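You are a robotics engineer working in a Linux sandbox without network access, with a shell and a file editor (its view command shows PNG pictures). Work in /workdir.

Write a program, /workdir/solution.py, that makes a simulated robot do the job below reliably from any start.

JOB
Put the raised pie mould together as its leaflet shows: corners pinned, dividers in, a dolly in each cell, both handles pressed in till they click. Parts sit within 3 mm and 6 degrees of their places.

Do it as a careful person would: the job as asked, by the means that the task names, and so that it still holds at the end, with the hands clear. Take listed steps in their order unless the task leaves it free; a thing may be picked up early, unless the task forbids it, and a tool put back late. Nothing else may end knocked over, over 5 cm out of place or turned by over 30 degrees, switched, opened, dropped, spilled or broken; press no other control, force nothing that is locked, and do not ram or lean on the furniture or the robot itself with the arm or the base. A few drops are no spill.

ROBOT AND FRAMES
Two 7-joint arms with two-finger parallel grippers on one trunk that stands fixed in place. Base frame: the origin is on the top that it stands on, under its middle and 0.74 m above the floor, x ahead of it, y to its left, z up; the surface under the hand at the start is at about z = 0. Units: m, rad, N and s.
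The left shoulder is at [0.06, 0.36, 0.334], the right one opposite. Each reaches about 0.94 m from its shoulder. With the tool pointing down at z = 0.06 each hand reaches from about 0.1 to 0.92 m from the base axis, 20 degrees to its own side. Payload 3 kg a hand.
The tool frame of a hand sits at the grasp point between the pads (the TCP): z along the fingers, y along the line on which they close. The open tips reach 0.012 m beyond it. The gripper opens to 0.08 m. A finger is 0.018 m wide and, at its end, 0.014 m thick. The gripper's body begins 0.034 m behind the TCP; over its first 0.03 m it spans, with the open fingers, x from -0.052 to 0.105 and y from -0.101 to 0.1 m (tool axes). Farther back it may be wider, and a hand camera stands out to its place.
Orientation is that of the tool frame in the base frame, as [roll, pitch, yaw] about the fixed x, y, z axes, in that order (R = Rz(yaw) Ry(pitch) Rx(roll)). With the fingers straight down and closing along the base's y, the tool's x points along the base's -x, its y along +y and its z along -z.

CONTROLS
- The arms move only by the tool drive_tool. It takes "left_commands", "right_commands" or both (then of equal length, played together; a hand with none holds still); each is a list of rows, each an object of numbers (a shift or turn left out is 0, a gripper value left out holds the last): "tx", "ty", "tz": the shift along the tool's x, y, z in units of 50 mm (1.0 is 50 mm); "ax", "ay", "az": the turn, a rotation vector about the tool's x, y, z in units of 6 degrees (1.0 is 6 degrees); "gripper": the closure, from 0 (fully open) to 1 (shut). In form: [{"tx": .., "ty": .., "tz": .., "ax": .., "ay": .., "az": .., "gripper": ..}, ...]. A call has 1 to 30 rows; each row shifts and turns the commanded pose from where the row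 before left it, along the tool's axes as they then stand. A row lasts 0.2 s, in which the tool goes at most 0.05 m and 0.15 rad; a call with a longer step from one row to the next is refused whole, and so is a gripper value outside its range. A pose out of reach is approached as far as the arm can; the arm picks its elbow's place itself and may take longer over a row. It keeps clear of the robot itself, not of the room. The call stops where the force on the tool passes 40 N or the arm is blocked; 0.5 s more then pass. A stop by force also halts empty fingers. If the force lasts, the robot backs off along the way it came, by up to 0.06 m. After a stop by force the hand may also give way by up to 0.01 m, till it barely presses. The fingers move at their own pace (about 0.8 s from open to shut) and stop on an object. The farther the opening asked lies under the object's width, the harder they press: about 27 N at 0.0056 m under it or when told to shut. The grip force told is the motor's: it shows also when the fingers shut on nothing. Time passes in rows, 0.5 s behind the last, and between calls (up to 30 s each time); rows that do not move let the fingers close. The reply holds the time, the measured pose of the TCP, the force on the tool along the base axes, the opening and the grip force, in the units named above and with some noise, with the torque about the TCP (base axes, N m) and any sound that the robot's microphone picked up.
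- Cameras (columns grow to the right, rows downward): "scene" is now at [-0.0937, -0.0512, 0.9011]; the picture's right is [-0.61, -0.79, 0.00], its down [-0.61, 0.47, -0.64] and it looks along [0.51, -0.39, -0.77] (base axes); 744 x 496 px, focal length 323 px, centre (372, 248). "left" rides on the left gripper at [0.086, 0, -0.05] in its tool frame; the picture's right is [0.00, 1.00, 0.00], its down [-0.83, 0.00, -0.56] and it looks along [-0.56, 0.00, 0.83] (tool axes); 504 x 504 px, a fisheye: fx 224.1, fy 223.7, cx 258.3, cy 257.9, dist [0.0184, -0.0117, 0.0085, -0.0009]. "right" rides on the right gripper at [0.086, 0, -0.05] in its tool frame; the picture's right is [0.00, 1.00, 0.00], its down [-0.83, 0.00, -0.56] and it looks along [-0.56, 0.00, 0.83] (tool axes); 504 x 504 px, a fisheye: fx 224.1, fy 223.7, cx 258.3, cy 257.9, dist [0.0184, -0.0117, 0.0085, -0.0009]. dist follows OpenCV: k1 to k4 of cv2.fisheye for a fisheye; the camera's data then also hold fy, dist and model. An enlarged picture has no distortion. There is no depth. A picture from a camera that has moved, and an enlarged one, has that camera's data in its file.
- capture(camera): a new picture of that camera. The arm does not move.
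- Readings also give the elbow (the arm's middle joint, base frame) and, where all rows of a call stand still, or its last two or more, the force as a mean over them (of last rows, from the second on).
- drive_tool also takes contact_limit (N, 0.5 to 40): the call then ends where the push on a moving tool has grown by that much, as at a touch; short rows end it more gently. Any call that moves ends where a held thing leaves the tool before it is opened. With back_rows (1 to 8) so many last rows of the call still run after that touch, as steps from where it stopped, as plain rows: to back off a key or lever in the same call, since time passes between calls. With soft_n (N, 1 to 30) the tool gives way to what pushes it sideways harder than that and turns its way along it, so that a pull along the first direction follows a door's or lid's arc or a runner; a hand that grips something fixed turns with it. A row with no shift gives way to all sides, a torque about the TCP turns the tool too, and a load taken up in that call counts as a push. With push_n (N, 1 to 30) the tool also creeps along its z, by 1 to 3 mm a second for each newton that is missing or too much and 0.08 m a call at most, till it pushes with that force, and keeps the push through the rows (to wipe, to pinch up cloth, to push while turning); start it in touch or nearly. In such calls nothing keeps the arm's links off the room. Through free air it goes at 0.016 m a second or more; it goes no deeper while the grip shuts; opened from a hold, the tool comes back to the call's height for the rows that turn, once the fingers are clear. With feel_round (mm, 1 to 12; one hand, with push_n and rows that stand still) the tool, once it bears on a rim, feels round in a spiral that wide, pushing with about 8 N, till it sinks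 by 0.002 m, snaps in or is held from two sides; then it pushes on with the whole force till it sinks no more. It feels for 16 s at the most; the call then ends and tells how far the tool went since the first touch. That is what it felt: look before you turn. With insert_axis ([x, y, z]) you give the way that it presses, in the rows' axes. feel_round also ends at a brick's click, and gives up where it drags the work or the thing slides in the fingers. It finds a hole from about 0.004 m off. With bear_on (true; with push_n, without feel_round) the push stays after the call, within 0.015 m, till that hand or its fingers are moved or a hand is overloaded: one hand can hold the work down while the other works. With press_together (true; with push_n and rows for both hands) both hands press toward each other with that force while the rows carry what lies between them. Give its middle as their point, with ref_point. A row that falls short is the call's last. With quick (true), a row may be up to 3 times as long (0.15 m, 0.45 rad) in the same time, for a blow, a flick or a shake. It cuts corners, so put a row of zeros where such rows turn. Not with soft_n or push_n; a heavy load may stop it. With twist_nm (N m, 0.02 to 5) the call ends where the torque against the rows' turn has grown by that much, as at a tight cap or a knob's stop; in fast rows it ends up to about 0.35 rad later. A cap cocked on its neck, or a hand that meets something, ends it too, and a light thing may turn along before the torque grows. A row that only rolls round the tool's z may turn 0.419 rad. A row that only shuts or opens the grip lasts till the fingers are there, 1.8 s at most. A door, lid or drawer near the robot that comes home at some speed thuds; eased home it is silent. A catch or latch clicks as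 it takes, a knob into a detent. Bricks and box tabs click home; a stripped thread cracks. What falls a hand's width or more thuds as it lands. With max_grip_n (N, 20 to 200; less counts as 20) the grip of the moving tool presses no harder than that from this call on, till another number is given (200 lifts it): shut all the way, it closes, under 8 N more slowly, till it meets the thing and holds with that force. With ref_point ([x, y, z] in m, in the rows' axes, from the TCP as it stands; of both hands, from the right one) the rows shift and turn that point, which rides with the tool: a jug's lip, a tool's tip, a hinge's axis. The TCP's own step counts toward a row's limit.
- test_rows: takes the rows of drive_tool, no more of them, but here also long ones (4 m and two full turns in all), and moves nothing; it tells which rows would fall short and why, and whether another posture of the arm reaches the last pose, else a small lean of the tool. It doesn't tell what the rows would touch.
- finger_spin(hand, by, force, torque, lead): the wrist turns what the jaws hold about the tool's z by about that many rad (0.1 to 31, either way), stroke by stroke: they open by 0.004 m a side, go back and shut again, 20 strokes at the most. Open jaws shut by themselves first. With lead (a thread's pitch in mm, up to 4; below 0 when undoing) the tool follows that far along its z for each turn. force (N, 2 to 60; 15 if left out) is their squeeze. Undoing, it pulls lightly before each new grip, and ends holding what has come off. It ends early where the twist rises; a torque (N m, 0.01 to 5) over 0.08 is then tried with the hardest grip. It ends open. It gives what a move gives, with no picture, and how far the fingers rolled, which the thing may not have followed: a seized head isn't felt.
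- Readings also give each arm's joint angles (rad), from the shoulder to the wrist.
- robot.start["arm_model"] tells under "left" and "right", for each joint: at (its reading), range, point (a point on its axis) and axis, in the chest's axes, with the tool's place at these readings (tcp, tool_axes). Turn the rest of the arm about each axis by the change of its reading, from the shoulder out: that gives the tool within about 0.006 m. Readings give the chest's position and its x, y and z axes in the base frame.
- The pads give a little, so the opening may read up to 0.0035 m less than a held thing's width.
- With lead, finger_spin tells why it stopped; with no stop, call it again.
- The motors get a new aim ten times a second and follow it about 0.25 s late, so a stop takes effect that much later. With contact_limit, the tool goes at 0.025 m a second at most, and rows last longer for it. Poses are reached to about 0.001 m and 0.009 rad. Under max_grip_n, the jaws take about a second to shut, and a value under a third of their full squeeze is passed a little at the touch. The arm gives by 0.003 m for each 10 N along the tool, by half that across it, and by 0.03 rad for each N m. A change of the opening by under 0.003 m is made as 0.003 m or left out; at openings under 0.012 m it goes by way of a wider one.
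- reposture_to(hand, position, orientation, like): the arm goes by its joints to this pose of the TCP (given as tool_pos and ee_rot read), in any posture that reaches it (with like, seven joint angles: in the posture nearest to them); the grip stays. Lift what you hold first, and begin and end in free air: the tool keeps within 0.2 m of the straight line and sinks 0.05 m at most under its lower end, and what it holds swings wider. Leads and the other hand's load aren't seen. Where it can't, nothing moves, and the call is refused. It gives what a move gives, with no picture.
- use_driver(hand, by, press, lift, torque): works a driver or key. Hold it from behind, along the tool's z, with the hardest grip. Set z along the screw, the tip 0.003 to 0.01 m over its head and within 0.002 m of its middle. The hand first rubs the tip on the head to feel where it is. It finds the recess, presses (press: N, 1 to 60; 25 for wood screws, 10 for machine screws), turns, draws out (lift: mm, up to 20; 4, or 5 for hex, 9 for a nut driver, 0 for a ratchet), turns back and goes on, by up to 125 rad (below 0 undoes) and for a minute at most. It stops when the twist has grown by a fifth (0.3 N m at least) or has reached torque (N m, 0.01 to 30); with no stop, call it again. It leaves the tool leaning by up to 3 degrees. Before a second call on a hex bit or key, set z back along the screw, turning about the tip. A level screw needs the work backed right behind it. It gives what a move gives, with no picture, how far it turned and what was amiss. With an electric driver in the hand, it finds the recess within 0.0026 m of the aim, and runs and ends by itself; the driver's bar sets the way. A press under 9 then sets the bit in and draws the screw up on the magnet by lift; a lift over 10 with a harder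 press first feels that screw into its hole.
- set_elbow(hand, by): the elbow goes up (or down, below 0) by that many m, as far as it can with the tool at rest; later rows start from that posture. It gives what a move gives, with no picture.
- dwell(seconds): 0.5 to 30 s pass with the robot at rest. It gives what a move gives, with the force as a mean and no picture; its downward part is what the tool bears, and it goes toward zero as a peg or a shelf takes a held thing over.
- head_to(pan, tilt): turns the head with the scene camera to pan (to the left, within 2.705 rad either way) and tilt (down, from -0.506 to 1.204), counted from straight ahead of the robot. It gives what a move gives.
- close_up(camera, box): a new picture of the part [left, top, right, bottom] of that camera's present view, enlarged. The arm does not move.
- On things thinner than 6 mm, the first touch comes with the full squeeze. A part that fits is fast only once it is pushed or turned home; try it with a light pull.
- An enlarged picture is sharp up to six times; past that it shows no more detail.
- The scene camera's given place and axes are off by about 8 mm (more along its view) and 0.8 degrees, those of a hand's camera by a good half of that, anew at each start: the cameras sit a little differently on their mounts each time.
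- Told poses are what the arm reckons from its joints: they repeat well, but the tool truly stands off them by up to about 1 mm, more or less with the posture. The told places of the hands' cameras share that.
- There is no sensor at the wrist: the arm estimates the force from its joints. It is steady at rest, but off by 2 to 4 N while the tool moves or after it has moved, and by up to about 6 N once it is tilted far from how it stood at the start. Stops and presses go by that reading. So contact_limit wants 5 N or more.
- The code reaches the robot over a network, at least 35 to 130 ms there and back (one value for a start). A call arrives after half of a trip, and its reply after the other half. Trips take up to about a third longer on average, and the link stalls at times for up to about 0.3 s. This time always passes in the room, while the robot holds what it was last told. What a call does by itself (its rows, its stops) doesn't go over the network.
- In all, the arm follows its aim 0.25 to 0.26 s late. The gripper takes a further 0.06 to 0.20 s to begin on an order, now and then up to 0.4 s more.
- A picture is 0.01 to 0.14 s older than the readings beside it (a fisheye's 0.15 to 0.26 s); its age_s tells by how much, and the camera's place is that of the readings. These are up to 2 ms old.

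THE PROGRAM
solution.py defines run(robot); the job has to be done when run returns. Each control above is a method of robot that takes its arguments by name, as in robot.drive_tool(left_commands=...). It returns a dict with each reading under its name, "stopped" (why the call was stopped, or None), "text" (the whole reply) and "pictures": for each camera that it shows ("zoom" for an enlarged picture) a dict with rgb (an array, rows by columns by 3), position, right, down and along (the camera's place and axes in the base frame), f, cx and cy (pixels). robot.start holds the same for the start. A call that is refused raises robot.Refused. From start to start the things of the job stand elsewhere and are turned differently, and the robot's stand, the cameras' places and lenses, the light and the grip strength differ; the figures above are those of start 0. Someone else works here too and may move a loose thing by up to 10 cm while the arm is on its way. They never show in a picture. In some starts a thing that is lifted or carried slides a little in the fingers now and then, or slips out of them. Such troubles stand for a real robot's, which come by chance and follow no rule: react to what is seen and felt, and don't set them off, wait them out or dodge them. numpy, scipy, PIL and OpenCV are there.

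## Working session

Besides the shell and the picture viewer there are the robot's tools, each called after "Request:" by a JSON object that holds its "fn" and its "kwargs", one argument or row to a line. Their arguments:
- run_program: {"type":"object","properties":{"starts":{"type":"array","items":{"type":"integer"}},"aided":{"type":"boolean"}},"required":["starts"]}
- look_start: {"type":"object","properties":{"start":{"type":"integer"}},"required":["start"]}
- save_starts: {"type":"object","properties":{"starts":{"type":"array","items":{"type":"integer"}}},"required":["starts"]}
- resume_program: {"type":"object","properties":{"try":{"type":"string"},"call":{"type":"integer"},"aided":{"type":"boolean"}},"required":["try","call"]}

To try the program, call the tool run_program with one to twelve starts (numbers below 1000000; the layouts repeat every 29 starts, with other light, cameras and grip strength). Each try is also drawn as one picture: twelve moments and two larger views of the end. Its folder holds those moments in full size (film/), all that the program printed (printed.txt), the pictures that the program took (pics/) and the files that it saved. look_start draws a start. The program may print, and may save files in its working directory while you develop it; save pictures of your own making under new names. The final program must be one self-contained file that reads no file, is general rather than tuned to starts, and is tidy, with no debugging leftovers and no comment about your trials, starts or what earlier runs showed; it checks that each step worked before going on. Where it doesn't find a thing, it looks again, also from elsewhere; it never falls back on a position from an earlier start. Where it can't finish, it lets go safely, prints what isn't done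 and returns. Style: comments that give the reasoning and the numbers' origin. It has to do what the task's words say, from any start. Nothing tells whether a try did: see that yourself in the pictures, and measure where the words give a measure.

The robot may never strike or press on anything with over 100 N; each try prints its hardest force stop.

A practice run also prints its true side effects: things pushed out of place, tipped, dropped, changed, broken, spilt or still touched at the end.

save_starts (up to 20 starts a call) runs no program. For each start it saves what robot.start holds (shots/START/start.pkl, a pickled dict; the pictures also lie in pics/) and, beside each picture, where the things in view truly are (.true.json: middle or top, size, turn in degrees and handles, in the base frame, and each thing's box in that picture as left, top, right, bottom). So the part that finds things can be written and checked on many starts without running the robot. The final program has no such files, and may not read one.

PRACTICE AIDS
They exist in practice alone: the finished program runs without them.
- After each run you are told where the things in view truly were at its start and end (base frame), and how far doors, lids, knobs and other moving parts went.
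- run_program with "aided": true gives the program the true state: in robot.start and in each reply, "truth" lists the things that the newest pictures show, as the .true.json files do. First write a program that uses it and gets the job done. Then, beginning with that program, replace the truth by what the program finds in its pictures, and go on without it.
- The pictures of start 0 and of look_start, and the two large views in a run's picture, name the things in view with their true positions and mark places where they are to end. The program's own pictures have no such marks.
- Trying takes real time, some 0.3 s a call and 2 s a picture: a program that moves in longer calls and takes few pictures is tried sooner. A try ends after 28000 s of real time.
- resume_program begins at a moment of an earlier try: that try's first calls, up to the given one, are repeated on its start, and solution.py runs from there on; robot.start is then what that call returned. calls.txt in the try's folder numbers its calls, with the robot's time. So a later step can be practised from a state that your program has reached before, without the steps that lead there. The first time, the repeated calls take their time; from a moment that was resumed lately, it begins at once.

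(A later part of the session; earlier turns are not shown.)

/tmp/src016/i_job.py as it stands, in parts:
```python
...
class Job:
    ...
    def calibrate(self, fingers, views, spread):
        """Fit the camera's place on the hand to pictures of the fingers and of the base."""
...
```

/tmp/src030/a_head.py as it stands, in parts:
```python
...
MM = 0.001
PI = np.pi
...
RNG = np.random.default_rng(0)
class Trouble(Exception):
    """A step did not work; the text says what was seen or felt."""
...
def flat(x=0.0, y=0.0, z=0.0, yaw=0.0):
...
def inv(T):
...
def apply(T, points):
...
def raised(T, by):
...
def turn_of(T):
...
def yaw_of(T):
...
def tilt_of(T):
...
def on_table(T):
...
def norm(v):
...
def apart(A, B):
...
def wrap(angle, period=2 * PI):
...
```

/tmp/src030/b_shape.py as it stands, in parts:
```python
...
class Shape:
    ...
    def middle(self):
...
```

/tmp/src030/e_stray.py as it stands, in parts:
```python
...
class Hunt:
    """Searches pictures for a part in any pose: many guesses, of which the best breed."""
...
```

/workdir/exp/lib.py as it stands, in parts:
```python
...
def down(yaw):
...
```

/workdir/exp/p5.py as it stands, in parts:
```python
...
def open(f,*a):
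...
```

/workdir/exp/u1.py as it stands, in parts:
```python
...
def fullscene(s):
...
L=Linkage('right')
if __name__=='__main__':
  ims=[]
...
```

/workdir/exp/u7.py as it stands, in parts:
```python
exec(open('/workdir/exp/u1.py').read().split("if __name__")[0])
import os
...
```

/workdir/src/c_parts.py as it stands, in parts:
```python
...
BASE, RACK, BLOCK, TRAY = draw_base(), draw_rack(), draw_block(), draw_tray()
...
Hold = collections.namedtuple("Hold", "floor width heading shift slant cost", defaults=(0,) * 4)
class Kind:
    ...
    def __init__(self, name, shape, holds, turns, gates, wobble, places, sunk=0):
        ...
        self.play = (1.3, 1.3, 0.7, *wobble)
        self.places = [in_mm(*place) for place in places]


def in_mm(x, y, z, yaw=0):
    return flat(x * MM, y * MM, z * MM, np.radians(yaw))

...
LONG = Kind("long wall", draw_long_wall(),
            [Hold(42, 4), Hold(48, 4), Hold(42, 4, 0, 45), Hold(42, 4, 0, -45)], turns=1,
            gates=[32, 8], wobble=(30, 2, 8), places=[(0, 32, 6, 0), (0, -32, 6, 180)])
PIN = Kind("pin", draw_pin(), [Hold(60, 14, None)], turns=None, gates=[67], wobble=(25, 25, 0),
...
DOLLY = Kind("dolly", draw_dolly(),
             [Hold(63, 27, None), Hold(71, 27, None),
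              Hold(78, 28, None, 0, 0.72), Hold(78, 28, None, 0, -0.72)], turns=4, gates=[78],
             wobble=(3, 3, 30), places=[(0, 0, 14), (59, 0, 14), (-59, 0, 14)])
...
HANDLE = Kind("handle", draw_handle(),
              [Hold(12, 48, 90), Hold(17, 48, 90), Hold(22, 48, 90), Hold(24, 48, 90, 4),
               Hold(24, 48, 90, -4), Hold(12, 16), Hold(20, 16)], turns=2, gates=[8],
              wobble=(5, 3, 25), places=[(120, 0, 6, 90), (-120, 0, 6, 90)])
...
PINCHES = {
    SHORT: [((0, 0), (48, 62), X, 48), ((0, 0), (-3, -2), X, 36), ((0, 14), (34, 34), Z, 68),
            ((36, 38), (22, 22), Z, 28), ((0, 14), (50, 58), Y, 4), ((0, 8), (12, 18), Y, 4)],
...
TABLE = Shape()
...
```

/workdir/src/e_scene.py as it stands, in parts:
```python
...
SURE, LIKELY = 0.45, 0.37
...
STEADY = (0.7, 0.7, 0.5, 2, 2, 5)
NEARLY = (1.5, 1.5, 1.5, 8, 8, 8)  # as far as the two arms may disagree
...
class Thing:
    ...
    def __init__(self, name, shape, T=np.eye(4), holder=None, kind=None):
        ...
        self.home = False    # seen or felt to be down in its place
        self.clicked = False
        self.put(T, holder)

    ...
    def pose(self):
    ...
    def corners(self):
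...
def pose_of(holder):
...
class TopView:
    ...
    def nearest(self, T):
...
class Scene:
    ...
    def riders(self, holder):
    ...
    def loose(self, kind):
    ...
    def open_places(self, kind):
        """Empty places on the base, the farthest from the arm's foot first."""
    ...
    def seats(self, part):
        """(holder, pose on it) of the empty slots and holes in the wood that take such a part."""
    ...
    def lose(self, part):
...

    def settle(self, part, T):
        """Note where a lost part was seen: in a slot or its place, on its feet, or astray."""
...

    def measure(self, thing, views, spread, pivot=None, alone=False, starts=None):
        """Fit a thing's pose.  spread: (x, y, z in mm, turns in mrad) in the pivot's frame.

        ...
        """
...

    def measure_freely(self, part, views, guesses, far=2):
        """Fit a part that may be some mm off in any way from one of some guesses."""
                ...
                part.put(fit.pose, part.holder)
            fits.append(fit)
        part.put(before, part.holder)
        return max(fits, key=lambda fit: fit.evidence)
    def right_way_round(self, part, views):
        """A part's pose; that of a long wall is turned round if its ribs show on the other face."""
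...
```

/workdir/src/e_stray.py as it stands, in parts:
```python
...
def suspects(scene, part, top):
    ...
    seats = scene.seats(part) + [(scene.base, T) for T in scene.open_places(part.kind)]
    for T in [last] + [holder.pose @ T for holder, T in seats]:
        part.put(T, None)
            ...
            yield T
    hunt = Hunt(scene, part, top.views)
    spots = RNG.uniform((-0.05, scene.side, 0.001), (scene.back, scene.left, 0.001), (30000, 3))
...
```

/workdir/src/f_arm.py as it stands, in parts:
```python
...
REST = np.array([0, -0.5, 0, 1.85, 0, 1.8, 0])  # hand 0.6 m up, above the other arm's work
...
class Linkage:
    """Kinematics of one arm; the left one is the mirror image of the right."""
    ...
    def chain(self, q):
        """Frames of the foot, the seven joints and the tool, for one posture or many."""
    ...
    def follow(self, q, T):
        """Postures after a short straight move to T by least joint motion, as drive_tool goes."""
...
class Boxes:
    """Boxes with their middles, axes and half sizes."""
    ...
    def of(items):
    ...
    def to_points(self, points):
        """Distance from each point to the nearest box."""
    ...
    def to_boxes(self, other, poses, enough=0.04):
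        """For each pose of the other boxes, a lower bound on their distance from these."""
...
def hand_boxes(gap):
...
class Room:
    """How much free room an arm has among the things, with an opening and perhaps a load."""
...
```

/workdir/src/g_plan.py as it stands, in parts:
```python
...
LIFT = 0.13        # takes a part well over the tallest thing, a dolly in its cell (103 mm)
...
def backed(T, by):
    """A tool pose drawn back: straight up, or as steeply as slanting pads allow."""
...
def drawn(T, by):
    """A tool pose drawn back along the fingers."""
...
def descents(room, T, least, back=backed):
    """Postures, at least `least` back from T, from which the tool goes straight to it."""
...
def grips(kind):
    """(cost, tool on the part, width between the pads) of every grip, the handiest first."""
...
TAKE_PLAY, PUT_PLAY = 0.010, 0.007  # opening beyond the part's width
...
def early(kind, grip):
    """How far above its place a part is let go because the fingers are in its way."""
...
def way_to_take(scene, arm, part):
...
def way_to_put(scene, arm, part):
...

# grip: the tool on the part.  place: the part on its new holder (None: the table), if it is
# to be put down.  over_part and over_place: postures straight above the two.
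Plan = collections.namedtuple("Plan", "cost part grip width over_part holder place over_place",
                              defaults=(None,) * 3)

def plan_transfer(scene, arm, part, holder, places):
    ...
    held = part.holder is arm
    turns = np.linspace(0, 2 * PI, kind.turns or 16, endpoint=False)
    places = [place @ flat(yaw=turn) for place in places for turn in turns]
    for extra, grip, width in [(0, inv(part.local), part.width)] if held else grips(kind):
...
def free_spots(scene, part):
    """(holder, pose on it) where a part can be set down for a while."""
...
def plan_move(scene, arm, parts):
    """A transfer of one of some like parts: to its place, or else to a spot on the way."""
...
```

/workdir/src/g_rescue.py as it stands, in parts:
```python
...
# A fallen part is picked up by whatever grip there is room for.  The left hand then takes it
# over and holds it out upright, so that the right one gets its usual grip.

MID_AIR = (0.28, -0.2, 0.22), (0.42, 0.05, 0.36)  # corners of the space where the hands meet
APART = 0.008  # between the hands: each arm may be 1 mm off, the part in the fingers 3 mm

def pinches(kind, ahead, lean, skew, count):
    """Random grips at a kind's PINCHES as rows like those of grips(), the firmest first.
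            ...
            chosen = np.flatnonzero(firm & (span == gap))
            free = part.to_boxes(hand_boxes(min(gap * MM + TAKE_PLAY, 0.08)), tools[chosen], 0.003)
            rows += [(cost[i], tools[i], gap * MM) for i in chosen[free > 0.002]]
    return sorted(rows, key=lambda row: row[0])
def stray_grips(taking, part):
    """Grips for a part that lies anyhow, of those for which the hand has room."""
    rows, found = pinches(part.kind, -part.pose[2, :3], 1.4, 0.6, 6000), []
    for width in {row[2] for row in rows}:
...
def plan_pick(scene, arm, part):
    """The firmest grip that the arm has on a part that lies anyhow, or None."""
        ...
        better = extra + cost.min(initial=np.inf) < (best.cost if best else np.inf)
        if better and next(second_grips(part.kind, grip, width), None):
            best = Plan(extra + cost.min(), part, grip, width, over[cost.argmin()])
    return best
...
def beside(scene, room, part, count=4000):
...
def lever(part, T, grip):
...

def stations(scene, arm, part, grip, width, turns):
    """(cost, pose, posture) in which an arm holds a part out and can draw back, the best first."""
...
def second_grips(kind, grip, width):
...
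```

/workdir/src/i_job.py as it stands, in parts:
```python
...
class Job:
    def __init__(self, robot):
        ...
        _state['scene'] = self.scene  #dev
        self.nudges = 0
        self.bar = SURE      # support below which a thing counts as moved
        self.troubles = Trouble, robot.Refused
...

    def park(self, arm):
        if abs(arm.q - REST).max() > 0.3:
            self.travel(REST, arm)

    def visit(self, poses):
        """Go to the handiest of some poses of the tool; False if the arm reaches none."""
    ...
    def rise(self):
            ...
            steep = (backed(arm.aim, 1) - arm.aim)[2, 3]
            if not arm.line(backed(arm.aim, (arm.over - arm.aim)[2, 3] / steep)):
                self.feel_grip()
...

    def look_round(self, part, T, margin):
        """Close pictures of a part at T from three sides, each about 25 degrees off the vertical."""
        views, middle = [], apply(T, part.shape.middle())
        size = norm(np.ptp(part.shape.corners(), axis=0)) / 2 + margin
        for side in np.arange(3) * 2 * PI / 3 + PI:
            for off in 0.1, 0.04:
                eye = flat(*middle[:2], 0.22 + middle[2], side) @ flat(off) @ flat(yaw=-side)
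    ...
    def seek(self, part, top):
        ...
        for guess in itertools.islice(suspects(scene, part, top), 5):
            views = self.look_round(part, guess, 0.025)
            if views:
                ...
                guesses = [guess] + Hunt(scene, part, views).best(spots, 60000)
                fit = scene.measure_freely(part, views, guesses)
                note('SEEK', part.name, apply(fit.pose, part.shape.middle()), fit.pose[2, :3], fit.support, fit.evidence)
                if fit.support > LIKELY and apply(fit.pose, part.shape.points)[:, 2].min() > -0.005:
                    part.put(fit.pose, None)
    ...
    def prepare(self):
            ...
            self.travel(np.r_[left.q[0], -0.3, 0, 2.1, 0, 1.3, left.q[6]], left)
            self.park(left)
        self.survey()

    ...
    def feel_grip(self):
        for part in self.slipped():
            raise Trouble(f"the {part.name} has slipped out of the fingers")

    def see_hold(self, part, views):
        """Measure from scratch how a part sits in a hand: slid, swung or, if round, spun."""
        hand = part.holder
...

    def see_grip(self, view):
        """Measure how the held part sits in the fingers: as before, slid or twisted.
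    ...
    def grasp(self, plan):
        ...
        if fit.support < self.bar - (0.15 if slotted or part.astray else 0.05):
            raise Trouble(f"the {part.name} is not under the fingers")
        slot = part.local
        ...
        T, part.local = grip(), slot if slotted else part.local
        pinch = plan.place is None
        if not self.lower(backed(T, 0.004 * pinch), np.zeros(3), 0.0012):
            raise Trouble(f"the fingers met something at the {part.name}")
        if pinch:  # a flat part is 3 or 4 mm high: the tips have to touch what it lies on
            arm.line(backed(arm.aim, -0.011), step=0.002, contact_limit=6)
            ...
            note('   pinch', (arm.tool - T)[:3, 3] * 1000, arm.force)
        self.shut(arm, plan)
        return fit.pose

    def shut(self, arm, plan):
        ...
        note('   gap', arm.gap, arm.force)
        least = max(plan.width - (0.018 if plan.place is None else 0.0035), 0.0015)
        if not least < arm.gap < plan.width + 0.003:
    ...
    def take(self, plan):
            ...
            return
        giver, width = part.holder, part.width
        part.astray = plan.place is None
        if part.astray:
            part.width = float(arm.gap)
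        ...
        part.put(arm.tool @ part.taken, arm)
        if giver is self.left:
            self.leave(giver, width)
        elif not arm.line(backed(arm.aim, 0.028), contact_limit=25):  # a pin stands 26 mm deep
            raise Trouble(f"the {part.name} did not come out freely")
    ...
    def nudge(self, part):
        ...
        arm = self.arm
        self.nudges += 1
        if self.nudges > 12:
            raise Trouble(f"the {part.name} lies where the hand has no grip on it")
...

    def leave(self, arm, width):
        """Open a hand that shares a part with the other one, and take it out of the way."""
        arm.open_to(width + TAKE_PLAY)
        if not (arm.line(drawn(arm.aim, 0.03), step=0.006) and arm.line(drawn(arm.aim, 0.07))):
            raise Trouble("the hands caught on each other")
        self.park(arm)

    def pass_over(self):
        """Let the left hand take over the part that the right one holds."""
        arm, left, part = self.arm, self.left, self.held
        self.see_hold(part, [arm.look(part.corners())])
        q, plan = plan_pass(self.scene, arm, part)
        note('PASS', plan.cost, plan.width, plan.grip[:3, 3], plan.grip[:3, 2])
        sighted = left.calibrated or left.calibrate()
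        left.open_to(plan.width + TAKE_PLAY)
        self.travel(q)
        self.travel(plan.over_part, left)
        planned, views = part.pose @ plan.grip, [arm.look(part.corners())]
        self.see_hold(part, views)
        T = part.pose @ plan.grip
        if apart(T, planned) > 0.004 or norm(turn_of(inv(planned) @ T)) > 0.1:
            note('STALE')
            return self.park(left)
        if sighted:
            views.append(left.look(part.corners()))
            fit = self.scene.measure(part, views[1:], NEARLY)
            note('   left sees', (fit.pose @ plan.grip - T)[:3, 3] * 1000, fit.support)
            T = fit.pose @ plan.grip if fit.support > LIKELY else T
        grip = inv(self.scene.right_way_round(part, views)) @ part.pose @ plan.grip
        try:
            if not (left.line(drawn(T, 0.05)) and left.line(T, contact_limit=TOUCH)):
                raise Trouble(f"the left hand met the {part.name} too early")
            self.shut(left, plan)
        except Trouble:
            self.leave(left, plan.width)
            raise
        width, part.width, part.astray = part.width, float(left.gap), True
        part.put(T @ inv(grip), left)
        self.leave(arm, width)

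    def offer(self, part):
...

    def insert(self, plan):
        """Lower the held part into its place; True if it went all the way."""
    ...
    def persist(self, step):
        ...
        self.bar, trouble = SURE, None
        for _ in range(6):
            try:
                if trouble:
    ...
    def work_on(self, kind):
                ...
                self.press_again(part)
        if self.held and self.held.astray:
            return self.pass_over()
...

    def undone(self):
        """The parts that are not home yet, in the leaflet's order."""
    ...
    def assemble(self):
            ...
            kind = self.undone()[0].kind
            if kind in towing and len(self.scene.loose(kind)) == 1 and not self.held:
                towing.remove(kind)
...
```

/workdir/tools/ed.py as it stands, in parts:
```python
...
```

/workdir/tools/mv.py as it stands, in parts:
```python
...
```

```bash
cd /workdir; cat > tools/dr.sh <<'EOF'
for d in runs/$1_*; do echo "== $d"; grep -E "DROP|TROUBLE|GAVE|SEEK|NUDGE|Error|cpu" $d/log.txt | grep -v "slipped out" | sed -E 's/([0-9]\.[0-9]{2})[0-9]{4,}/\1/g; s/ +/ /g' | cut -c1-${2:-100}; done
EOF
sh tools/dr.sh 035 | awk '{c[$2]++} {print}' | head -120
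```

```text
== runs/035_start128
[9] DROP short wall transit [ 0.42 -0.41 0.148] 53.7
[14] SEEK short wall [0.709 0.033 0.004] [0.022 1. 0.018] 0.63 116.33
[20] TROUBLE the hand has no way to get at the short wall
[27] SEEK short wall [0.27 0.058 0.027] [-0.119 0.993 -0.009] 0.27 36.76
[28] SEEK short wall [0.706 0.032 0.007] [-0.06 0.998 0.015] 0.44 58.12
[28] TROUBLE the hand has no way to get at the short wall
[34] SEEK short wall [-0.045 -0.18 -0.002] [-0.132 -0.991 0.012] 0.11 -4.77
[37] SEEK short wall [0.316 0.07 0.008] [ 0.1 -0.974 0.204] 0.0 0.0
[40] SEEK short wall [-0.047 -0.183 -0.015] [-0.376 0.927 0.013] 0.14 -8.01
[47] SEEK short wall [-0.032 -0.466 0.009] [-0.583 0.81 -0.062] 0.28 11.62
[50] SEEK short wall [-0.047 -0.549 -0.015] [-0.313 -0.95 -0.004] 0.27 -14.47
[53] SEEK short wall [ 0.521 -0.59 0.046] [-0.907 -0.421 0.015] 0.46 152.41
[55] TROUBLE the fingers met something at the short wall
[60] SEEK short wall [0.709 0.033 0.004] [0.031 0.999 0.015] 0.63 101.67
[60] TROUBLE the hand has no way to get at the short wall
[65] SEEK short wall [ 0.712 -0.075 0.035] [-0.668 0.458 0.586] 0.31 36.32
[68] SEEK short wall [-0.062 -0.159 0.027] [ 0.961 0.276 -0.006] 0.13 -18.29
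[71] SEEK short wall [-0.037 -0.458 -0.001] [ 0.459 0.888 -0.003] 0.24 34.80
[72] SEEK short wall [0.708 0.033 0.005] [ 0.037 0.999 -0.005] 0.58 108.97
[72] TROUBLE the hand has no way to get at the short wall
[77] SEEK short wall [ 0.687 -0.039 0.029] [ 0.454 -0.786 0.419] 0.30 38.88
[78] SEEK short wall [ 0.743 -0.054 0.01 ] [ 0.12 -0.949 -0.29 ] 0.30 24.37
[79] SEEK short wall [0.702 0.032 0.026] [ 0.516 -0.855 -0.048] 0.40 76.45
[79] GAVE UP the hand has no way to get at the short wall
[80] cpu 266.26
== runs/035_start129
[9] DROP short wall transit [ 0.411 -0.373 0.142] 53.6
[16] SEEK short wall [ 0.443 -0.46 0.02 ] [-0.119 0.992 0.052] 0.39 116.19
[24] TROUBLE the left hand met the short wall too early
[50] DROP long wall lift [ 0.383 -0.181 0.068] 350.0
[57] SEEK long wall [ 0.331 -0.196 0.054] [ 0.363 -0.012 0.932] 0.38 113.82
[58] TROUBLE the long wall is not where it was
[65] SEEK long wall [0.304 0.062 0.016] [-0.369 -0.929 0.012] 0.21 -0.19
[68] SEEK long wall [ 0.323 -0.184 0.043] [0.037 0.026 0.999] 0.40 111.11
[86] TROUBLE the rack is not where it was
[92] TROUBLE the fingers shut to 0.0 mm on the long wall
[98] TROUBLE the fingers shut to 0.0 mm on the long wall
[104] TROUBLE the fingers shut to 0.0 mm on the long wall
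[110] TROUBLE the fingers shut to 0.0 mm on the long wall
[116] GAVE UP the fingers shut to 0.0 mm on the long wall
[117] cpu 208.85
== runs/035_start132
[9] DROP short wall lift [ 0.273 -0.171 0.065] 51.7
[16] SEEK short wall [ 0.274 -0.171 0.045] [0.012 0.006 1. ] 0.54 199.19
[30] DROP long wall lift [ 0.327 -0.231 0.071] 171.6
[37] SEEK long wall [ 0.354 -0.234 0.037] [-0. -0.78 0.625] 0.56 249.69
[38] TROUBLE the hand met something on its way down
[45] SEEK long wall [ 0.353 -0.235 0.038] [ 0.005 -0.783 0.622] 0.57 308.94
[47] TROUBLE the fingers shut to 0.0 mm on the long wall
[54] SEEK long wall [ 0.361 -0.243 0.04 ] [-0.004 -0.784 0.62 ] 0.65 337.12
[54] TROUBLE the hand has no way to move a long wall
[61] SEEK long wall [ 0.361 -0.244 0.038] [-0. -0.786 0.618] 0.59 233.28
[62] TROUBLE the hand met something on its way down
[69] SEEK long wall [ 0.361 -0.243 0.038] [-0.001 -0.784 0.621] 0.58 304.68
[69] GAVE UP the hand has no way to move a long wall
[70] cpu 114.86
== runs/035_start134
[9] DROP short wall lift [ 0.236 -0.063 0.117] 50.6
[16] SEEK short wall [ 0.216 -0.051 0.026] [ 0.003 1. -0.01 ] 0.50 259.91
[33] TROUBLE the left hand has no way to hand back the short wall
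[37] TROUBLE the left hand has no way to hand back the short wall
[41] TROUBLE the left hand has no way to hand back the short wall
[45] TROUBLE the left hand has no way to hand back the short wall
[49] TROUBLE the left hand has no way to hand back the short wall
[53] GAVE UP the left hand has no way to hand back the short wall
[54] cpu 111.16
== runs/035_start135
[15] DROP short wall lift [ 0.225 -0.233 0.107] 97.7
[22] SEEK short wall [ 0.227 -0.234 0.043] [-0.001 -0.007 1. ] 0.44 156.20
[35] DROP long wall transit [ 0.331 -0.38 0.141] 226.0
[42] SEEK long wall [ 0.304 -0.326 0.019] [0.06 0.975 0.213] 0.63 260.29
[64] TROUBLE the long wall is not under the fingers
[70] TROUBLE the long wall is not under the fingers
[76] TROUBLE the long wall is not under the fingers
[82] TROUBLE the long wall is not under the fingers
[88] TROUBLE the long wall is not under the fingers
[94] GAVE UP the long wall is not under the fingers
[95] cpu 147.26
== runs/035_start136
[8] DROP short wall transit [ 0.223 -0.219 0.137] 50.6
[14] SEEK short wall [ 0.194 -0.256 0.022] [ 0.022 0.993 -0.114] 0.42 191.29
[16] TROUBLE the fingers shut to 0.0 mm on the short wall
[22] SEEK short wall [ 0.183 -0.257 0.018] [-0.109 -0.994 -0.015] 0.47 225.51
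[47] DROP long wall transit [ 0.529 -0.037 0.157] 331.6
[53] SEEK long wall [0.556 0.016 0.012] [ 0.045 -0.995 -0.091] 0.53 357.69
[74] TROUBLE the base is not where it was
[99] DROP pin lift [ 0.456 -0.609 0.068] 722.5
[105] SEEK pin [ 0.453 -0.61 0.049] [-0.029 0.054 0.998] 0.67 144.12
[112] DROP divider transit [0.315 0.027 0.142] 797.5
[118] SEEK divider [ 0.312 -0.007 0.02 ] [-0.001 -1. 0.019] 0.72 265.63
[121] TROUBLE the hands have no way to pass the divider
[125] TROUBLE the hands have no way to pass the divider
[131] TROUBLE the left hand has no way to hand back the divider
[134] TROUBLE the left hand has no way to hand back the divider
[137] TROUBLE the left hand has no way to hand back the divider
[140] TROUBLE the left hand has no way to hand back the divider
[143] TROUBLE the left hand has no way to hand back the divider
[146] GAVE UP the left hand has no way to hand back the divider
[147] cpu 345.33
```

```bash
cd /workdir && f(){ grep -vE "   fit|route|score|   hunt|miss|calibrate \[|refused|SEEK" runs/035_start$1/log.txt | awk -F'[][]' -v a=$2 -v b=$3 '$2>=a && $2<=b' | sed -E 's/([0-9]\.[0-9]{3})[0-9]{4,}/\1/g; s/ +/ /g' | cut -c1-110; echo; }; f 134 17 33; f 135 42 60; f 132 37 47; python tools/mv.py 4 0.6 035_start132:36,37,46 035_start134:26 035_start128:13,52 035_start135:56,58
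```

```text
[18] gap 0.0041 [2.2 0.8 1.6]
[21] seat [-0.563 -0.509 -0.491] [-0.3 -0.7 -2.1]
[22] tow 22.169 [-0.015 0. ] -2.352e-17
[24] gap 0.0041 [-1.5 -0.9 0.2]
[24] towed [-2.4 -0.5 2.2] 0.0041 [-0.001 -0. -0. ]
[25] PICK 3.794 0.048 [0. 0.008 0.051] [-0.002 -0.937 0.35 ]
[27] pinch [ 0.005 -0.048 -0.125] [1.5 1.6 0.4]
[27] gap 0.0469 [1.1 2.2 1.2]
[28] HOLD short wall [-2.08 0.282 -0.831 0. ] [ 0.029 0.057 -0.007] 0.65 136
[28] PASS 1.973 0.068 [ 0.004 -0. 0.034] [0.005 1. 0. ]
[32] HOLD short wall [-0.111 -0.27 0.198 0. ] [0. 0.003 0.001] 0.71 165
[33] left sees [0.737 0.245 1.086] 0.450
[33] gap 0.0677 [-3. -0.8 2.7]
[33] TROUBLE the left hand has no way to hand back the short wall

[42] RIBS [[(107, 260), (96, 193), (93, 214)], [(71, 416), (64, 313), (69, 312)]]
[42] PICK 6.414 0.034 [-0.096 0.003 0.053] [ 0.224 -0.971 -0.081]
[44] pinch [ 0.041 0.732 -1.913] [-2.3 0.2 1.2]
[44] gap 0.0316 [-2.2 0.3 1. ]
[45] HOLD long wall [-3.65 0.807 6.571 0. ] [ 0.004 -0.086 0.003] 0.54 127
[45] PASS 3.721 0.004 [0.065 0. 0.02 ] [-0.999 0. 0.034]
[49] HOLD long wall [2.908 0.857 0.41 0. ] [-0.036 -0.003 -0.007] 0.62 111
[50] left sees [-0.289 0.629 0.258] 0.685
[50] RIBS [[(111, 282), (214, 486)], [(13, 665), (135, 466)]]
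[50] gap 0.0039 [-0.7 -2. 3.8]
[53] HOLD long wall [0.158 1.451 0.841 0. ] [-0.001 0. -0.008] 0.54 263
[53] MOVE long wall base [ 0. -0.032] cost 2.7 lean 0.45 [ 1.9 -1.2 -0.7 2.3 -0.8 1.4 -2.8] [ 1.7 0.9 -1.9 2.8
[53] off posture [-0.178 0.126 0.039 0.022 0.146 -0.126 -0.109] 0.062
[55] gap 0.0039 [-2.1 2.5 0.3]
[55] off posture [-0.032 -0.056 0.038 0. -0.047 -0.006 0.046] 0.017
[58] seat [ 0.354 -0.045 0.87 ] [-3.2 0.5 2.8]
[59] tow 10.705 [ 0.045 -0.045] 0.299

[37] RIBS [[(154, 335), (111, 263), (101, 267)], [(97, 165), (69, 123), (106, 215)]]
[37] PICK 9.863 0.049 [-0.094 -0.001 0.053] [ 0.125 0.842 -0.525]
[37] off posture [-0.01 0.064 0.002 0.002 0.035 -0.053 -0.015] 0.020
[38] TROUBLE the hand met something on its way down
[41] off posture [ 0.244 -0.005 -0.241 0.002 -0.009 -0.003 0.007] 0.019
[45] RIBS [[(183, 435), (103, 243), (69, 166)], [(153, 280), (66, 113), (62, 134)]]
[45] PICK 11.067 0.055 [-0.096 -0.004 0.054] [ 0.294 0.898 -0.326]
[47] pinch [-0.666 0.212 -6.318] [ 1. -0.9 1.5]
[47] gap 0.0 [0.6 0.2 1.3]
[47] TROUBLE the fingers shut to 0.0 mm on the long wall
```

View /workdir/view/a.png

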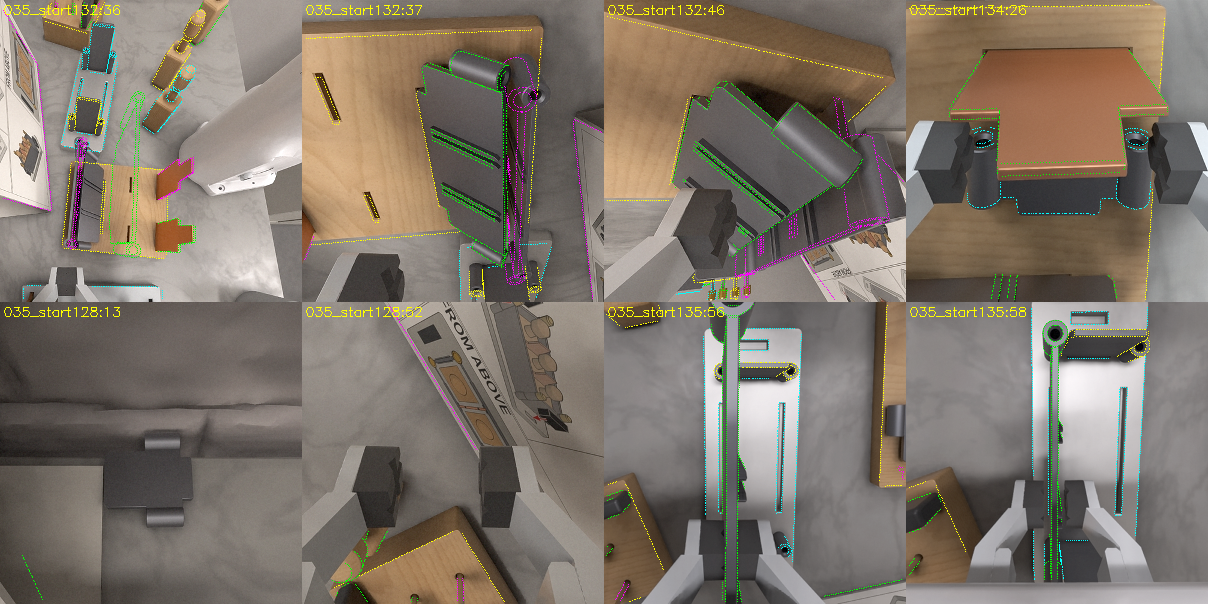

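```bash
cd /workdir && python - <<'EOF'
exec(open('tools/ed.py').read())
between('g_rescue.py','def stations(',None,'''def passable(given, given_width, taken, taken_width):
    """Whether one hand can come to its grip on a part, and the other then leave its own."""
    giver, taker = (hand_boxes(round(width + TAKE_PLAY, 3)) for width in (given_width, taken_width))
    T = inv(given) @ taken
    return all(giver.to_boxes(taker, np.array([drawn(T, by), raised(T, by)])).min() > APART
               for by in np.linspace(0, 0.1, 11))


@functools.cache
def helping_grips(kind):
    """Pinches from all sides, the firmest first; faces are held more firmly than edges."""
    rows = [(cost + 20 * width, grip, width)
            for ahead in SIDES for cost, grip, width in pinches(kind, ahead, 0, 0, 1)]
    return sorted(rows, key=lambda row: row[0])


def between_grips(kind, present, wanted):
    """Yield the helping grips that go with the present grip and with one of the wanted ones."""
    for cost, *grip in helping_grips(kind):
        if passable(*present, *grip):
            fitting = (extra for extra, *other in wanted if passable(*grip, *other))
            yield from ((cost + extra, *grip) for extra in itertools.islice(fitting, 1))


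def useful_grips(scene, arm, part):
    """The usual grips with which a part goes to a place, or at least to a spot on the way."""
    kind, rows = part.kind, []
    putting = way_to_put(scene, arm.beside(REST, 0.08), part)
    goals = [(0, scene.base.pose @ T) for T in scene.open_places(kind)]
    goals += [(4, pose_of(holder) @ T) for holder, T in free_spots(scene, part)[:2]]
    for extra, grip, width in grips(kind)[:150]:
        costs = (detour + putting(raised(T @ turn @ grip, early(kind, grip)), width)[1].min(initial=np.inf)
                 for detour, T in goals for turn in kind.symmetries())
        rows += [(extra + cost, grip, width) for cost in itertools.islice(filter(np.isfinite, costs), 1)]
    return sorted(rows, key=lambda row: row[0])


def stations(scene, arm, part):
    """(cost, pose, posture) in which an arm holds its part out and can draw back, the best first."""
    room = Room(scene, arm.beside(REST, 0.08), part.width + TAKE_PLAY, without=part)
    grip, found = inv(part.local), []
    for turn in Rotation.random(200, RNG).as_rotvec():
        T = pose(RNG.uniform(*MID_AIR), turn)
        back, cost = descents(room, T @ grip, LIFT, drawn)
        cost = cost + 0.2 * norm(back - arm.q) + 30 * lever(part, T, grip)
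        if len(back):
            found.append((cost.min(), T, arm.follow(back[[cost.argmin()]], T @ grip)[0]))
    return sorted(found, key=lambda row: row[0])


def plan_pass(scene, giver, part):
    """The giver's posture, and the other arm's plan to take over the part that it holds."""
    taker, present, best = giver.other, (inv(part.local), part.width), None
    wanted = useful_grips(scene, giver if giver.name == "right" else taker, part)
    options = [(cost + 20, *grip, True) for cost, *grip in between_grips(part.kind, present, wanted)]
    if taker.name == "right":
        options += [(*row, False) for row in wanted if passable(*present, *row[1:])]
    held_out = [(cost, T, q, taker.beside(q, part.width + TAKE_PLAY))
                for cost, T, q in stations(scene, giver, part)[:50]]
    for extra, grip, width, pinch in sorted(options, key=lambda row: row[0])[:30]:
        for cost, T, q, other in held_out:
            if best and best[1].cost < extra + cost + 1:
                break
            over, more = descents(Room(scene, other, width + TAKE_PLAY, part), T @ grip, 0.09, drawn)
            more = more + extra + cost + 0.2 * norm(over - taker.q) + 30 * lever(part, T, grip)
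            if more.min(initial=np.inf) < (best[1].cost if best else np.inf):
                best = q, Plan(more.min(), part, grip, width, over[more.argmin()], pinch=pinch)
    if not best:
        raise Trouble(f"the hands have no way to pass the {part.name}")
    return best
''')
sub('g_rescue.py','''next(second_grips(part.kind, grip, width), None):
            best = Plan(extra + cost.min(), part, grip, width, over[cost.argmin()])''','''any(between_grips(part.kind, (grip, width), grips(part.kind)[:40])):
            best = Plan(extra + cost.min(), part, grip, width, over[cost.argmin()], pinch=True)''',
'''# over and holds it out upright, so that the right one gets its usual grip.''','''# over in mid-air, and the right one takes it back with its usual grip.''')
sub('g_plan.py','''# grip: the tool on the part.  place: the part on its new holder (None: the table), if it is
# to be put down.  over_part and over_place: postures straight above the two.
Plan = collections.namedtuple("Plan", "cost part grip width over_part holder place over_place",
                              defaults=(None,) * 3)''','''# grip: the tool on the part.  place: the part on its new holder (None: the table).  over_part and
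# over_place: postures straight above the two.  pinch: the grip is only fit to pass the part on.
Plan = collections.namedtuple("Plan", "cost part grip width over_part holder place over_place pinch",
                              defaults=(None, None, None, False))''',
'''    turns = np.linspace(0, 2 * PI, kind.turns or 16, endpoint=False)
    places = [place @ flat(yaw=turn) for place in places for turn in turns]''','''    places = [place @ turn for place in places for turn in kind.symmetries()]''')
sub('c_parts.py','''        self.places = [in_mm(*place) for place in places]
''','''        self.places = [in_mm(*place) for place in places]

    def symmetries(self):
        return [flat(yaw=yaw) for yaw in np.linspace(0, 2 * PI, self.turns or 16, endpoint=False)]
''','''[Hold(42, 4), Hold(48, 4), Hold(42, 4, 0, 45), Hold(42, 4, 0, -45)], turns=1,
            gates=[32, 8],''','''[Hold(42, 4), Hold(48, 4), Hold(42, 4, 0, 45), Hold(42, 4, 0, -45), Hold(58, 4, cost=7)],
            turns=1, gates=[32, 8],''','((0, 0), (-3, -2), X, 36), ','')
between('i_job.py','    def leave(self, arm, width):','    def insert(','''    def leave(self, arm, width):
        """Open a hand that shares a part with the other one, and take it out of the way."""
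        arm.open_to(width + TAKE_PLAY)
        if not (arm.line(drawn(arm.aim, 0.03), step=0.006) and arm.line(drawn(arm.aim, 0.07))):
            raise Trouble("the hands caught on each other")
        self.travel(REST, arm)

    def pass_over(self, part):
        """Pass a part from the hand that holds it to the other one."""
        scene, giver, taker = self.scene, part.holder, part.holder.other
        self.see_hold(part)
        q, plan = plan_pass(scene, giver, part)
        note('PASS', taker.name, plan.cost, plan.width, plan.grip[:3, 3], plan.grip[:3, 2], plan.pinch)
        self.travel(REST, taker)
        sighted = taker.calibrated or taker.calibrate()
        taker.open_to(plan.width + TAKE_PLAY)
        self.travel(q, giver)
        self.travel(plan.over_part, taker)
        taker.over = giver.over = None
        planned = part.pose @ plan.grip
        views = [self.see_hold(part)]
        T = part.pose @ plan.grip
        if apart(T, planned) > 0.005 or norm(turn_of(inv(planned) @ T)) > 0.1:
            note('STALE')
            return
        try:
            for by in 0.045, 0:  # the taker aims by its own camera, which shares its arm's error
                if sighted:
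                    views.append(taker.look(part.corners()))
                    fit = scene.measure(part, views[1:], NEARLY, pivot=T, starts=[np.eye(4)] * 4)
                    note('   taker sees', (inv(T) @ fit.pose @ plan.grip)[:3, 3] * 1000, fit.support)
                    T = fit.pose @ plan.grip if fit.support > 0.3 else T
                if not taker.line(drawn(T, by + 0.035), drawn(T, by), contact_limit=TOUCH):
                    raise Trouble(f"the {taker.name} hand met the {part.name} too early")
            grip = inv(scene.right_way_round(part, views)) @ part.pose @ plan.grip
            self.shut(taker, plan)
        except Trouble:
            self.leave(taker, plan.width)
            raise
        width, part.width, part.astray, part.taken = part.width, plan.width, plan.pinch, inv(grip)
        part.put(taker.tool @ part.taken, taker)
        self.leave(giver, width)

''')
between('i_job.py','    def see_hold(','    def see_grip(','''    def see_hold(self, part):
        """Measure from scratch how a part sits in a hand: slid, swung or, if round, spun."""
        hand = part.holder
        view = hand.look(part.corners())
        guesses = [raised(part.pose, -z * MM) for z in (0, 7, 14)]
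        guesses += [hand.tool @ pose(turn=swing * Y) @ part.local for swing in (-0.3, -0.15, 0.15, 0.3)]
        spins = [flat(yaw=k * PI / 6) for k in ((0, -1, 1) if part.kind is DOLLY else [0])]
        same = self.scene.measure(part, [view], STEADY)
        fit = self.scene.measure_freely(part, [view], [T @ spin for T in guesses for spin in spins])
        note('HOLD', part.name, (inv(hand.tool) @ fit.pose - part.local)[:3] @ np.r_[part.shape.middle(), 1] * 1000, turn_of(inv(hand.tool) @ fit.pose @ inv(part.local)), '%.2f %d same %.2f %d' % (fit.support, fit.evidence, same.support, same.evidence))
        if fit.support > LIKELY and fit.evidence > 1.15 * same.evidence:  # clearly better
            part.put(fit.pose, hand)
            part.taken = part.local
        return view

''')
between('i_job.py','''        if self.held and self.held.astray:''','    def undone(','''        for part in scene.riders(self.left) + scene.riders(arm):
            if part.astray:
                return self.pass_over(part)
        parts = sorted(scene.loose(kind), key=lambda part: -part.pose[1, 3])  # by the wall last
        parts = scene.riders(arm) or parts
        fallen = [part for part in parts if part.astray]
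        plan = self.plan_rescue(fallen[0]) if fallen else plan_move(scene, arm, parts)
        if plan:
            note('PICK', plan.cost, plan.width, plan.grip[:3, 3], plan.grip[:3, 2]) if plan.pinch else note('MOVE', kind.name, plan.holder and plan.holder.name, plan.place[:2, 3], 'cost %.1f lean %.2f' % (plan.cost, np.arcsin(plan.grip[2, 0])), plan.over_part.round(1), plan.over_place.round(1), 't', _state['time'])
            if not self.held:
                self.take(plan)
            if self.held and not plan.pinch:
                self.put(plan)
        elif fallen:
            self.nudge(fallen[0])
        elif self.held:
            self.pass_over(self.held)
        elif parts and not self.make_room():
            raise Trouble(f"the hand has no way to move a {kind.name}")

    def plan_rescue(self, part):
        """What to take when a part has fallen; None if that part had better be pushed first."""
        arm, scene = self.arm, self.scene
        plan = tilt_of(part.pose) < 0.5 and plan_move(scene, arm, [part]) or plan_pick(scene, arm, part)
        # Above a cost of 7 a pinch is both shallow and askew: it is tried once pushes did no good.
        if plan and (not plan.pinch or plan.cost < 7 + 2 * part.nudges):
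            return plan
        # Its fellows may be in the way; they go first, unless it lies in theirs.
        base = Boxes.of([(BASE, scene.base.pose)])
        if base.to_points(apply(part.pose, part.shape.points) * (X + Y)).min() < 0.02:
            return None
        return plan_move(scene, arm, [other for other in scene.loose(part.kind) if not other.astray])

''')
sub('i_job.py','''        self.nudges = 0
''','','''        self.nudges += 1
        if self.nudges > 12:''','''        part.nudges += 1
        if part.nudges > 8:''','''        pinch = plan.place is None
        if not self.lower(backed(T, 0.004 * pinch),''','''        if not self.lower(backed(T, 0.004 * plan.pinch),''',"        if pinch:  # a flat","        if plan.pinch:  # a flat",
"0.018 if plan.place is None else 0.0035","0.025 if plan.pinch else 0.0035",
'''        giver, width = part.holder, part.width
        part.astray = plan.place is None
''','''        part.astray = plan.pinch
''','''        if giver is self.left:
            self.leave(giver, width)
        elif not arm.line(backed''','''        if not arm.line(backed''',
'''        self.shut(arm, plan)
        return fit.pose''','''        part.lost = True  # till the fingers have felt it
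        self.shut(arm, plan)
        part.lost = False
        return fit.pose''',
'''            raise Trouble(f"the {part.name} is not under the fingers")''','''            part.lost = self.bar < SURE  # one poor look is not enough for that
            raise Trouble(f"the {part.name} is not under the fingers")''',
'''        for part in self.slipped():
            self.scene.lose(part)
        self.rise()
        if self.scene.things:
            self.park(self.left)''','''        for part in self.slipped() + [part for part in self.scene.things if part.lost]:
            self.scene.lose(part)
        self.rise()
        if self.scene.things:
            self.travel(REST, self.left)''',
'''    def park(self, arm):
        if abs(arm.q - REST).max() > 0.3:
            self.travel(REST, arm)

''','',"            self.park(left)\n        self.survey()","            self.travel(REST, left)\n        self.survey()",
'''        views, middle = [], apply(T, part.shape.middle())
        size = norm(np.ptp(part.shape.corners(), axis=0)) / 2 + margin
''','''        views, middle = [], apply(T, part.shape.middle())
        size = norm(np.ptp(part.shape.corners(), axis=0)) / 2 + 0.025
        self.arm.open_to(0.08)
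''',"def look_round(self, part, T, margin)","def look_round(self, part, T)","self.look_round(part, guess, 0.025)","self.look_round(part, guess)",
'''                fit = scene.measure_freely(part, views, guesses)
''','''                fit = scene.measure_freely(part, views, guesses, resting=True)
''',"                if fit.support > LIKELY and apply(fit.pose, part.shape.points)[:, 2].min() > -0.005:","                if fit.support > (LIKELY if len(views) > 1 else SURE):",
"        for _ in range(6):\n            try:","        for _ in range(9):\n            try:",
" and len(self.scene.loose(kind)) == 1 and not self.held:"," and [part.astray for part in self.scene.loose(kind)] == [False] and not self.held:")
sub('e_scene.py',"guesses, far=2):","guesses, far=2, resting=False):",'''            fits.append(fit)
        part.put(before''','''            if resting and not self.could_rest(part, fit.pose):
                fit.support = fit.evidence = 0
            fits.append(fit)
        part.put(before''',"        self.clicked = False\n","        self.clicked, self.nudges = False, 0\n")
between('e_scene.py','    def settle(self, part, T):','    def measure(self','''    def seat_at(self, part, T):
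        """(holder, pose) of the empty slot or place in which a part at T stands, or None."""
        for holder, seat in self.seats(part) + [(self.base, P) for P in self.open_places(part.kind)]:
            off = inv(holder.pose @ seat) @ T
            askew = wrap(yaw_of(off), 2 * PI / part.kind.turns) if part.kind.turns else 0
            if norm(off[:3, 3]) < 0.005 and max(abs(askew), tilt_of(off)) < 0.12:
                return holder, holder.pose @ seat
        return None

    def could_rest(self, part, T):
        """Whether a part at T touches something and does not lie within anything."""
        boxes = Boxes.of([(TABLE, np.eye(4))] + [(other.shape, other.pose) for other in self.present()])
        core = 0.8 * part.shape.points + 0.2 * part.shape.middle()
        within = np.mean(boxes.to_points(apply(raised(T, 0.003), core)) == 0)
        touching = boxes.to_points(apply(T, part.shape.points)).min() < 0.006
        return touching and within < 0.2 or bool(self.seat_at(part, T))

    def settle(self, part, T):
        """Note where a lost part was seen: in a slot or its place, on its feet, or astray."""
        seat = self.seat_at(part, T)
        if not seat and part.kind in (DOLLY, HANDLE) and tilt_of(T) < 0.12 and T[2, 3] < 0.004:
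            seat = None, on_table(T)
        holder, T = seat or (None, T)
        part.put(T, holder)
        part.lost, part.astray = False, not seat

''')
between('e_stray.py','''    for T in [last] + [holder''','    hunt = Hunt(','''    fits = []
    for T in [last] + [holder.pose @ T for holder, T in seats]:
        if scene.could_rest(part, T):
            part.put(T, None)
            fits.append(scene.measure(part, top.nearest(T), part.kind.play))
    part.put(last, None)
    fits.sort(key=lambda fit: -fit.support)
    yield from (fit.pose for fit in fits[:2] if fit.support > 0.3)
''')
EOF
cat > exp/v1.py <<'EOF'
exec(open('/workdir/exp/u1.py').read().split("if __name__")[0])
note=lambda *a:None
def arms(q):
    a,b=Linkage('right'),Linkage('left');a.q=q;a.other,b.other=b,a;a.pose=a.chain(q)[8];return a
S=shots('024_start129')
for kind in [KD[k] for k in sys.argv[1].split(',')]:
    s=next(s for s in S if any(n==kind.name and h=='right' for n,T,h in s['things']))
    for k in range(int(sys.argv[2])):
        sc=fullscene(s);i=[h for n,T,h in s['things']].index('right');part=sc.things[i];arm=arms(s['q'])
        part.put(flat(.5,-.2,0,RNG.uniform(-3,3))@pose(turn=(PI/2*RNG.choice([-1,1]),0,0)),None);part.put(raised(part.pose,-part.corners()[:,2].min()),None);part.astray=True
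        empty=copy.copy(sc);empty.things=[part];empty.back=1.5
        G=stray_grips(way_to_take(empty,arm,part),part);G=[G[int(len(G)*RNG.random()**2)] for _ in range(10)];G=[g for g in G if any(between_grips(kind,g[1:],grips(kind)[:40]))];g=G[0]
        part.put(arm.pose@inv(g[1]),arm);part.width=g[2];r='%s %d w%d'%(kind.name,len(G),g[2]*1000)
        try:
          for a in arm,arm.other:
            t=time.time();q,p=plan_pass(sc,a,part);r+=' | %.1f w%d %s %.0fs'%(p.cost,p.width*1000,p.grip[:3,2].round(1),time.time()-t)
            b=a.other;b.q=p.over_part;b.pose=b.chain(b.q)[8];a.q=REST;part.put(b.pose@inv(p.grip),b);part.width=p.width
        except Trouble as e: r+=' FAIL'
        print(r,flush=True)
EOF
export OMP_NUM_THREADS=1; (timeout 550 python exp/v1.py "short wall,long wall,divider" 3 > /tmp/a.txt 2>&1 &  timeout 550 python exp/v1.py "pin,dolly,handle" 3 > /tmp/b.txt 2>&1; wait); cat /tmp/a.txt /tmp/b.txt | tail -30 | sed 's/  */ /g'
```

```text
short wall 9 w28 | 24.2 w28 [-1. 0. 0.] 7s | 2.6 w4 [ 0.4 -0. -0.9] 8s
short wall 9 w71 | 24.0 w48 [ 0. -0.8 0.6] 6s | 3.2 w4 [-0.2 0. -1. ] 9s
short wall 10 w68 | 24.1 w48 [ 0. -0.8 0.6] 6s | 3.0 w4 [-0.2 0. -1. ] 9s
long wall 10 w71 | 26.0 w4 [-0.1 0. 1. ] 9s | 3.0 w4 [ 0.2 -0. -1. ] 6s
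long wall 10 w60 | 26.2 w4 [0.1 0. 1. ] 8s | 2.4 w4 [ 0.2 -0. -1. ] 5s
long wall 10 w34 | 25.5 w4 [-0.1 0. 1. ] 7s | 2.2 w4 [ 0.2 -0. -1. ] 5s
divider 5 w62 | 24.1 w59 [ 0. -0.9 0.4] 5s | 2.7 w3 [-0.2 0. -1. ] 8s
divider 2 w62 | 25.0 w59 [ 0. -1. 0.1] 8s | 3.3 w3 [-0.2 0. -1. ] 11s
divider 7 w59 | 23.6 w59 [0. 0.9 0.4] 5s | 1.9 w3 [ 0.2 -0. -1. ] 6s
pin 4 w8 | 23.3 w5 [0.4 0.9 0.3] 8s | 1.7 w14 [ 0. 0.2 -1. ] 10s
pin 4 w14 | 22.3 w5 [0.5 0.7 0.5] 7s | 1.7 w14 [-0.2 0. -1. ] 8s
pin 3 w20 | 22.0 w5 [0.5 0.7 0.5] 7s | 1.8 w14 [-0.2 0. -1. ] 9s
dolly 3 w44 | 26.1 w44 [ 0. -0.2 1. ] 7s | 2.6 w27 [-0.2 0. -1. ] 8s
dolly 9 w30 | 23.4 w44 [0. 1. 0.1] 6s | 2.5 w27 [ 0.1 -0.2 -1. ] 7s
dolly 3 w30 | 23.6 w44 [ 0. 1. -0.3] 5s | 4.2 w27 [-0. -0.4 -0.9] 7s
handle 4 w38 | 27.1 w48 [ 0. -0.9 0.5] 8s | 6.8 w16 [-0.2 0. -1. ] 10s
handle 1 w38 | 27.4 w48 [0. 0.8 0.6] 8s | 6.0 w16 [ 0.2 -0. -1. ] 8s
handle 4 w38 | 27.3 w48 [ 0. -0.9 0.5] 10s | 6.4 w16 [-0.2 0. -1. ] 10s
```

```bash
cd /workdir && python - <<'EOF'
exec(open('tools/ed.py').read())
sub('g_rescue.py','''def pinches(kind, ahead, lean, skew, count):''','''@functools.cache
def pinches(kind, ahead, lean, skew, count):''','''            free = part.to_boxes(hand_boxes(min(gap * MM + TAKE_PLAY, 0.08)), tools[chosen], 0.003)
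            rows += [(cost[i], tools[i], gap * MM) for i in chosen[free > 0.002]]''','''            hand = hand_boxes(min(gap * MM + TAKE_PLAY, 0.08))
            for by in 0, 0.012, 0.024, 0.04:  # the tips have to get past knuckles and ribs
                if len(chosen):
                    chosen = chosen[part.to_boxes(hand, drawn(tools[chosen], by), 0.003) > 0.002]
            rows += [(cost[i], tools[i], gap * MM) for i in chosen]''',
"pinches(part.kind, -part.pose[2, :3], 1.4","pinches(part.kind, tuple(-part.pose[2, :3].round(2)), 1.4","pinches(kind, ahead, 0, 0, 1)]","pinches(kind, tuple(ahead), 0, 0, 1)]")
EOF
python tools/mv.py 5 0.5 035_start135:37,40,42,59,61
```

```text
(no output)
```

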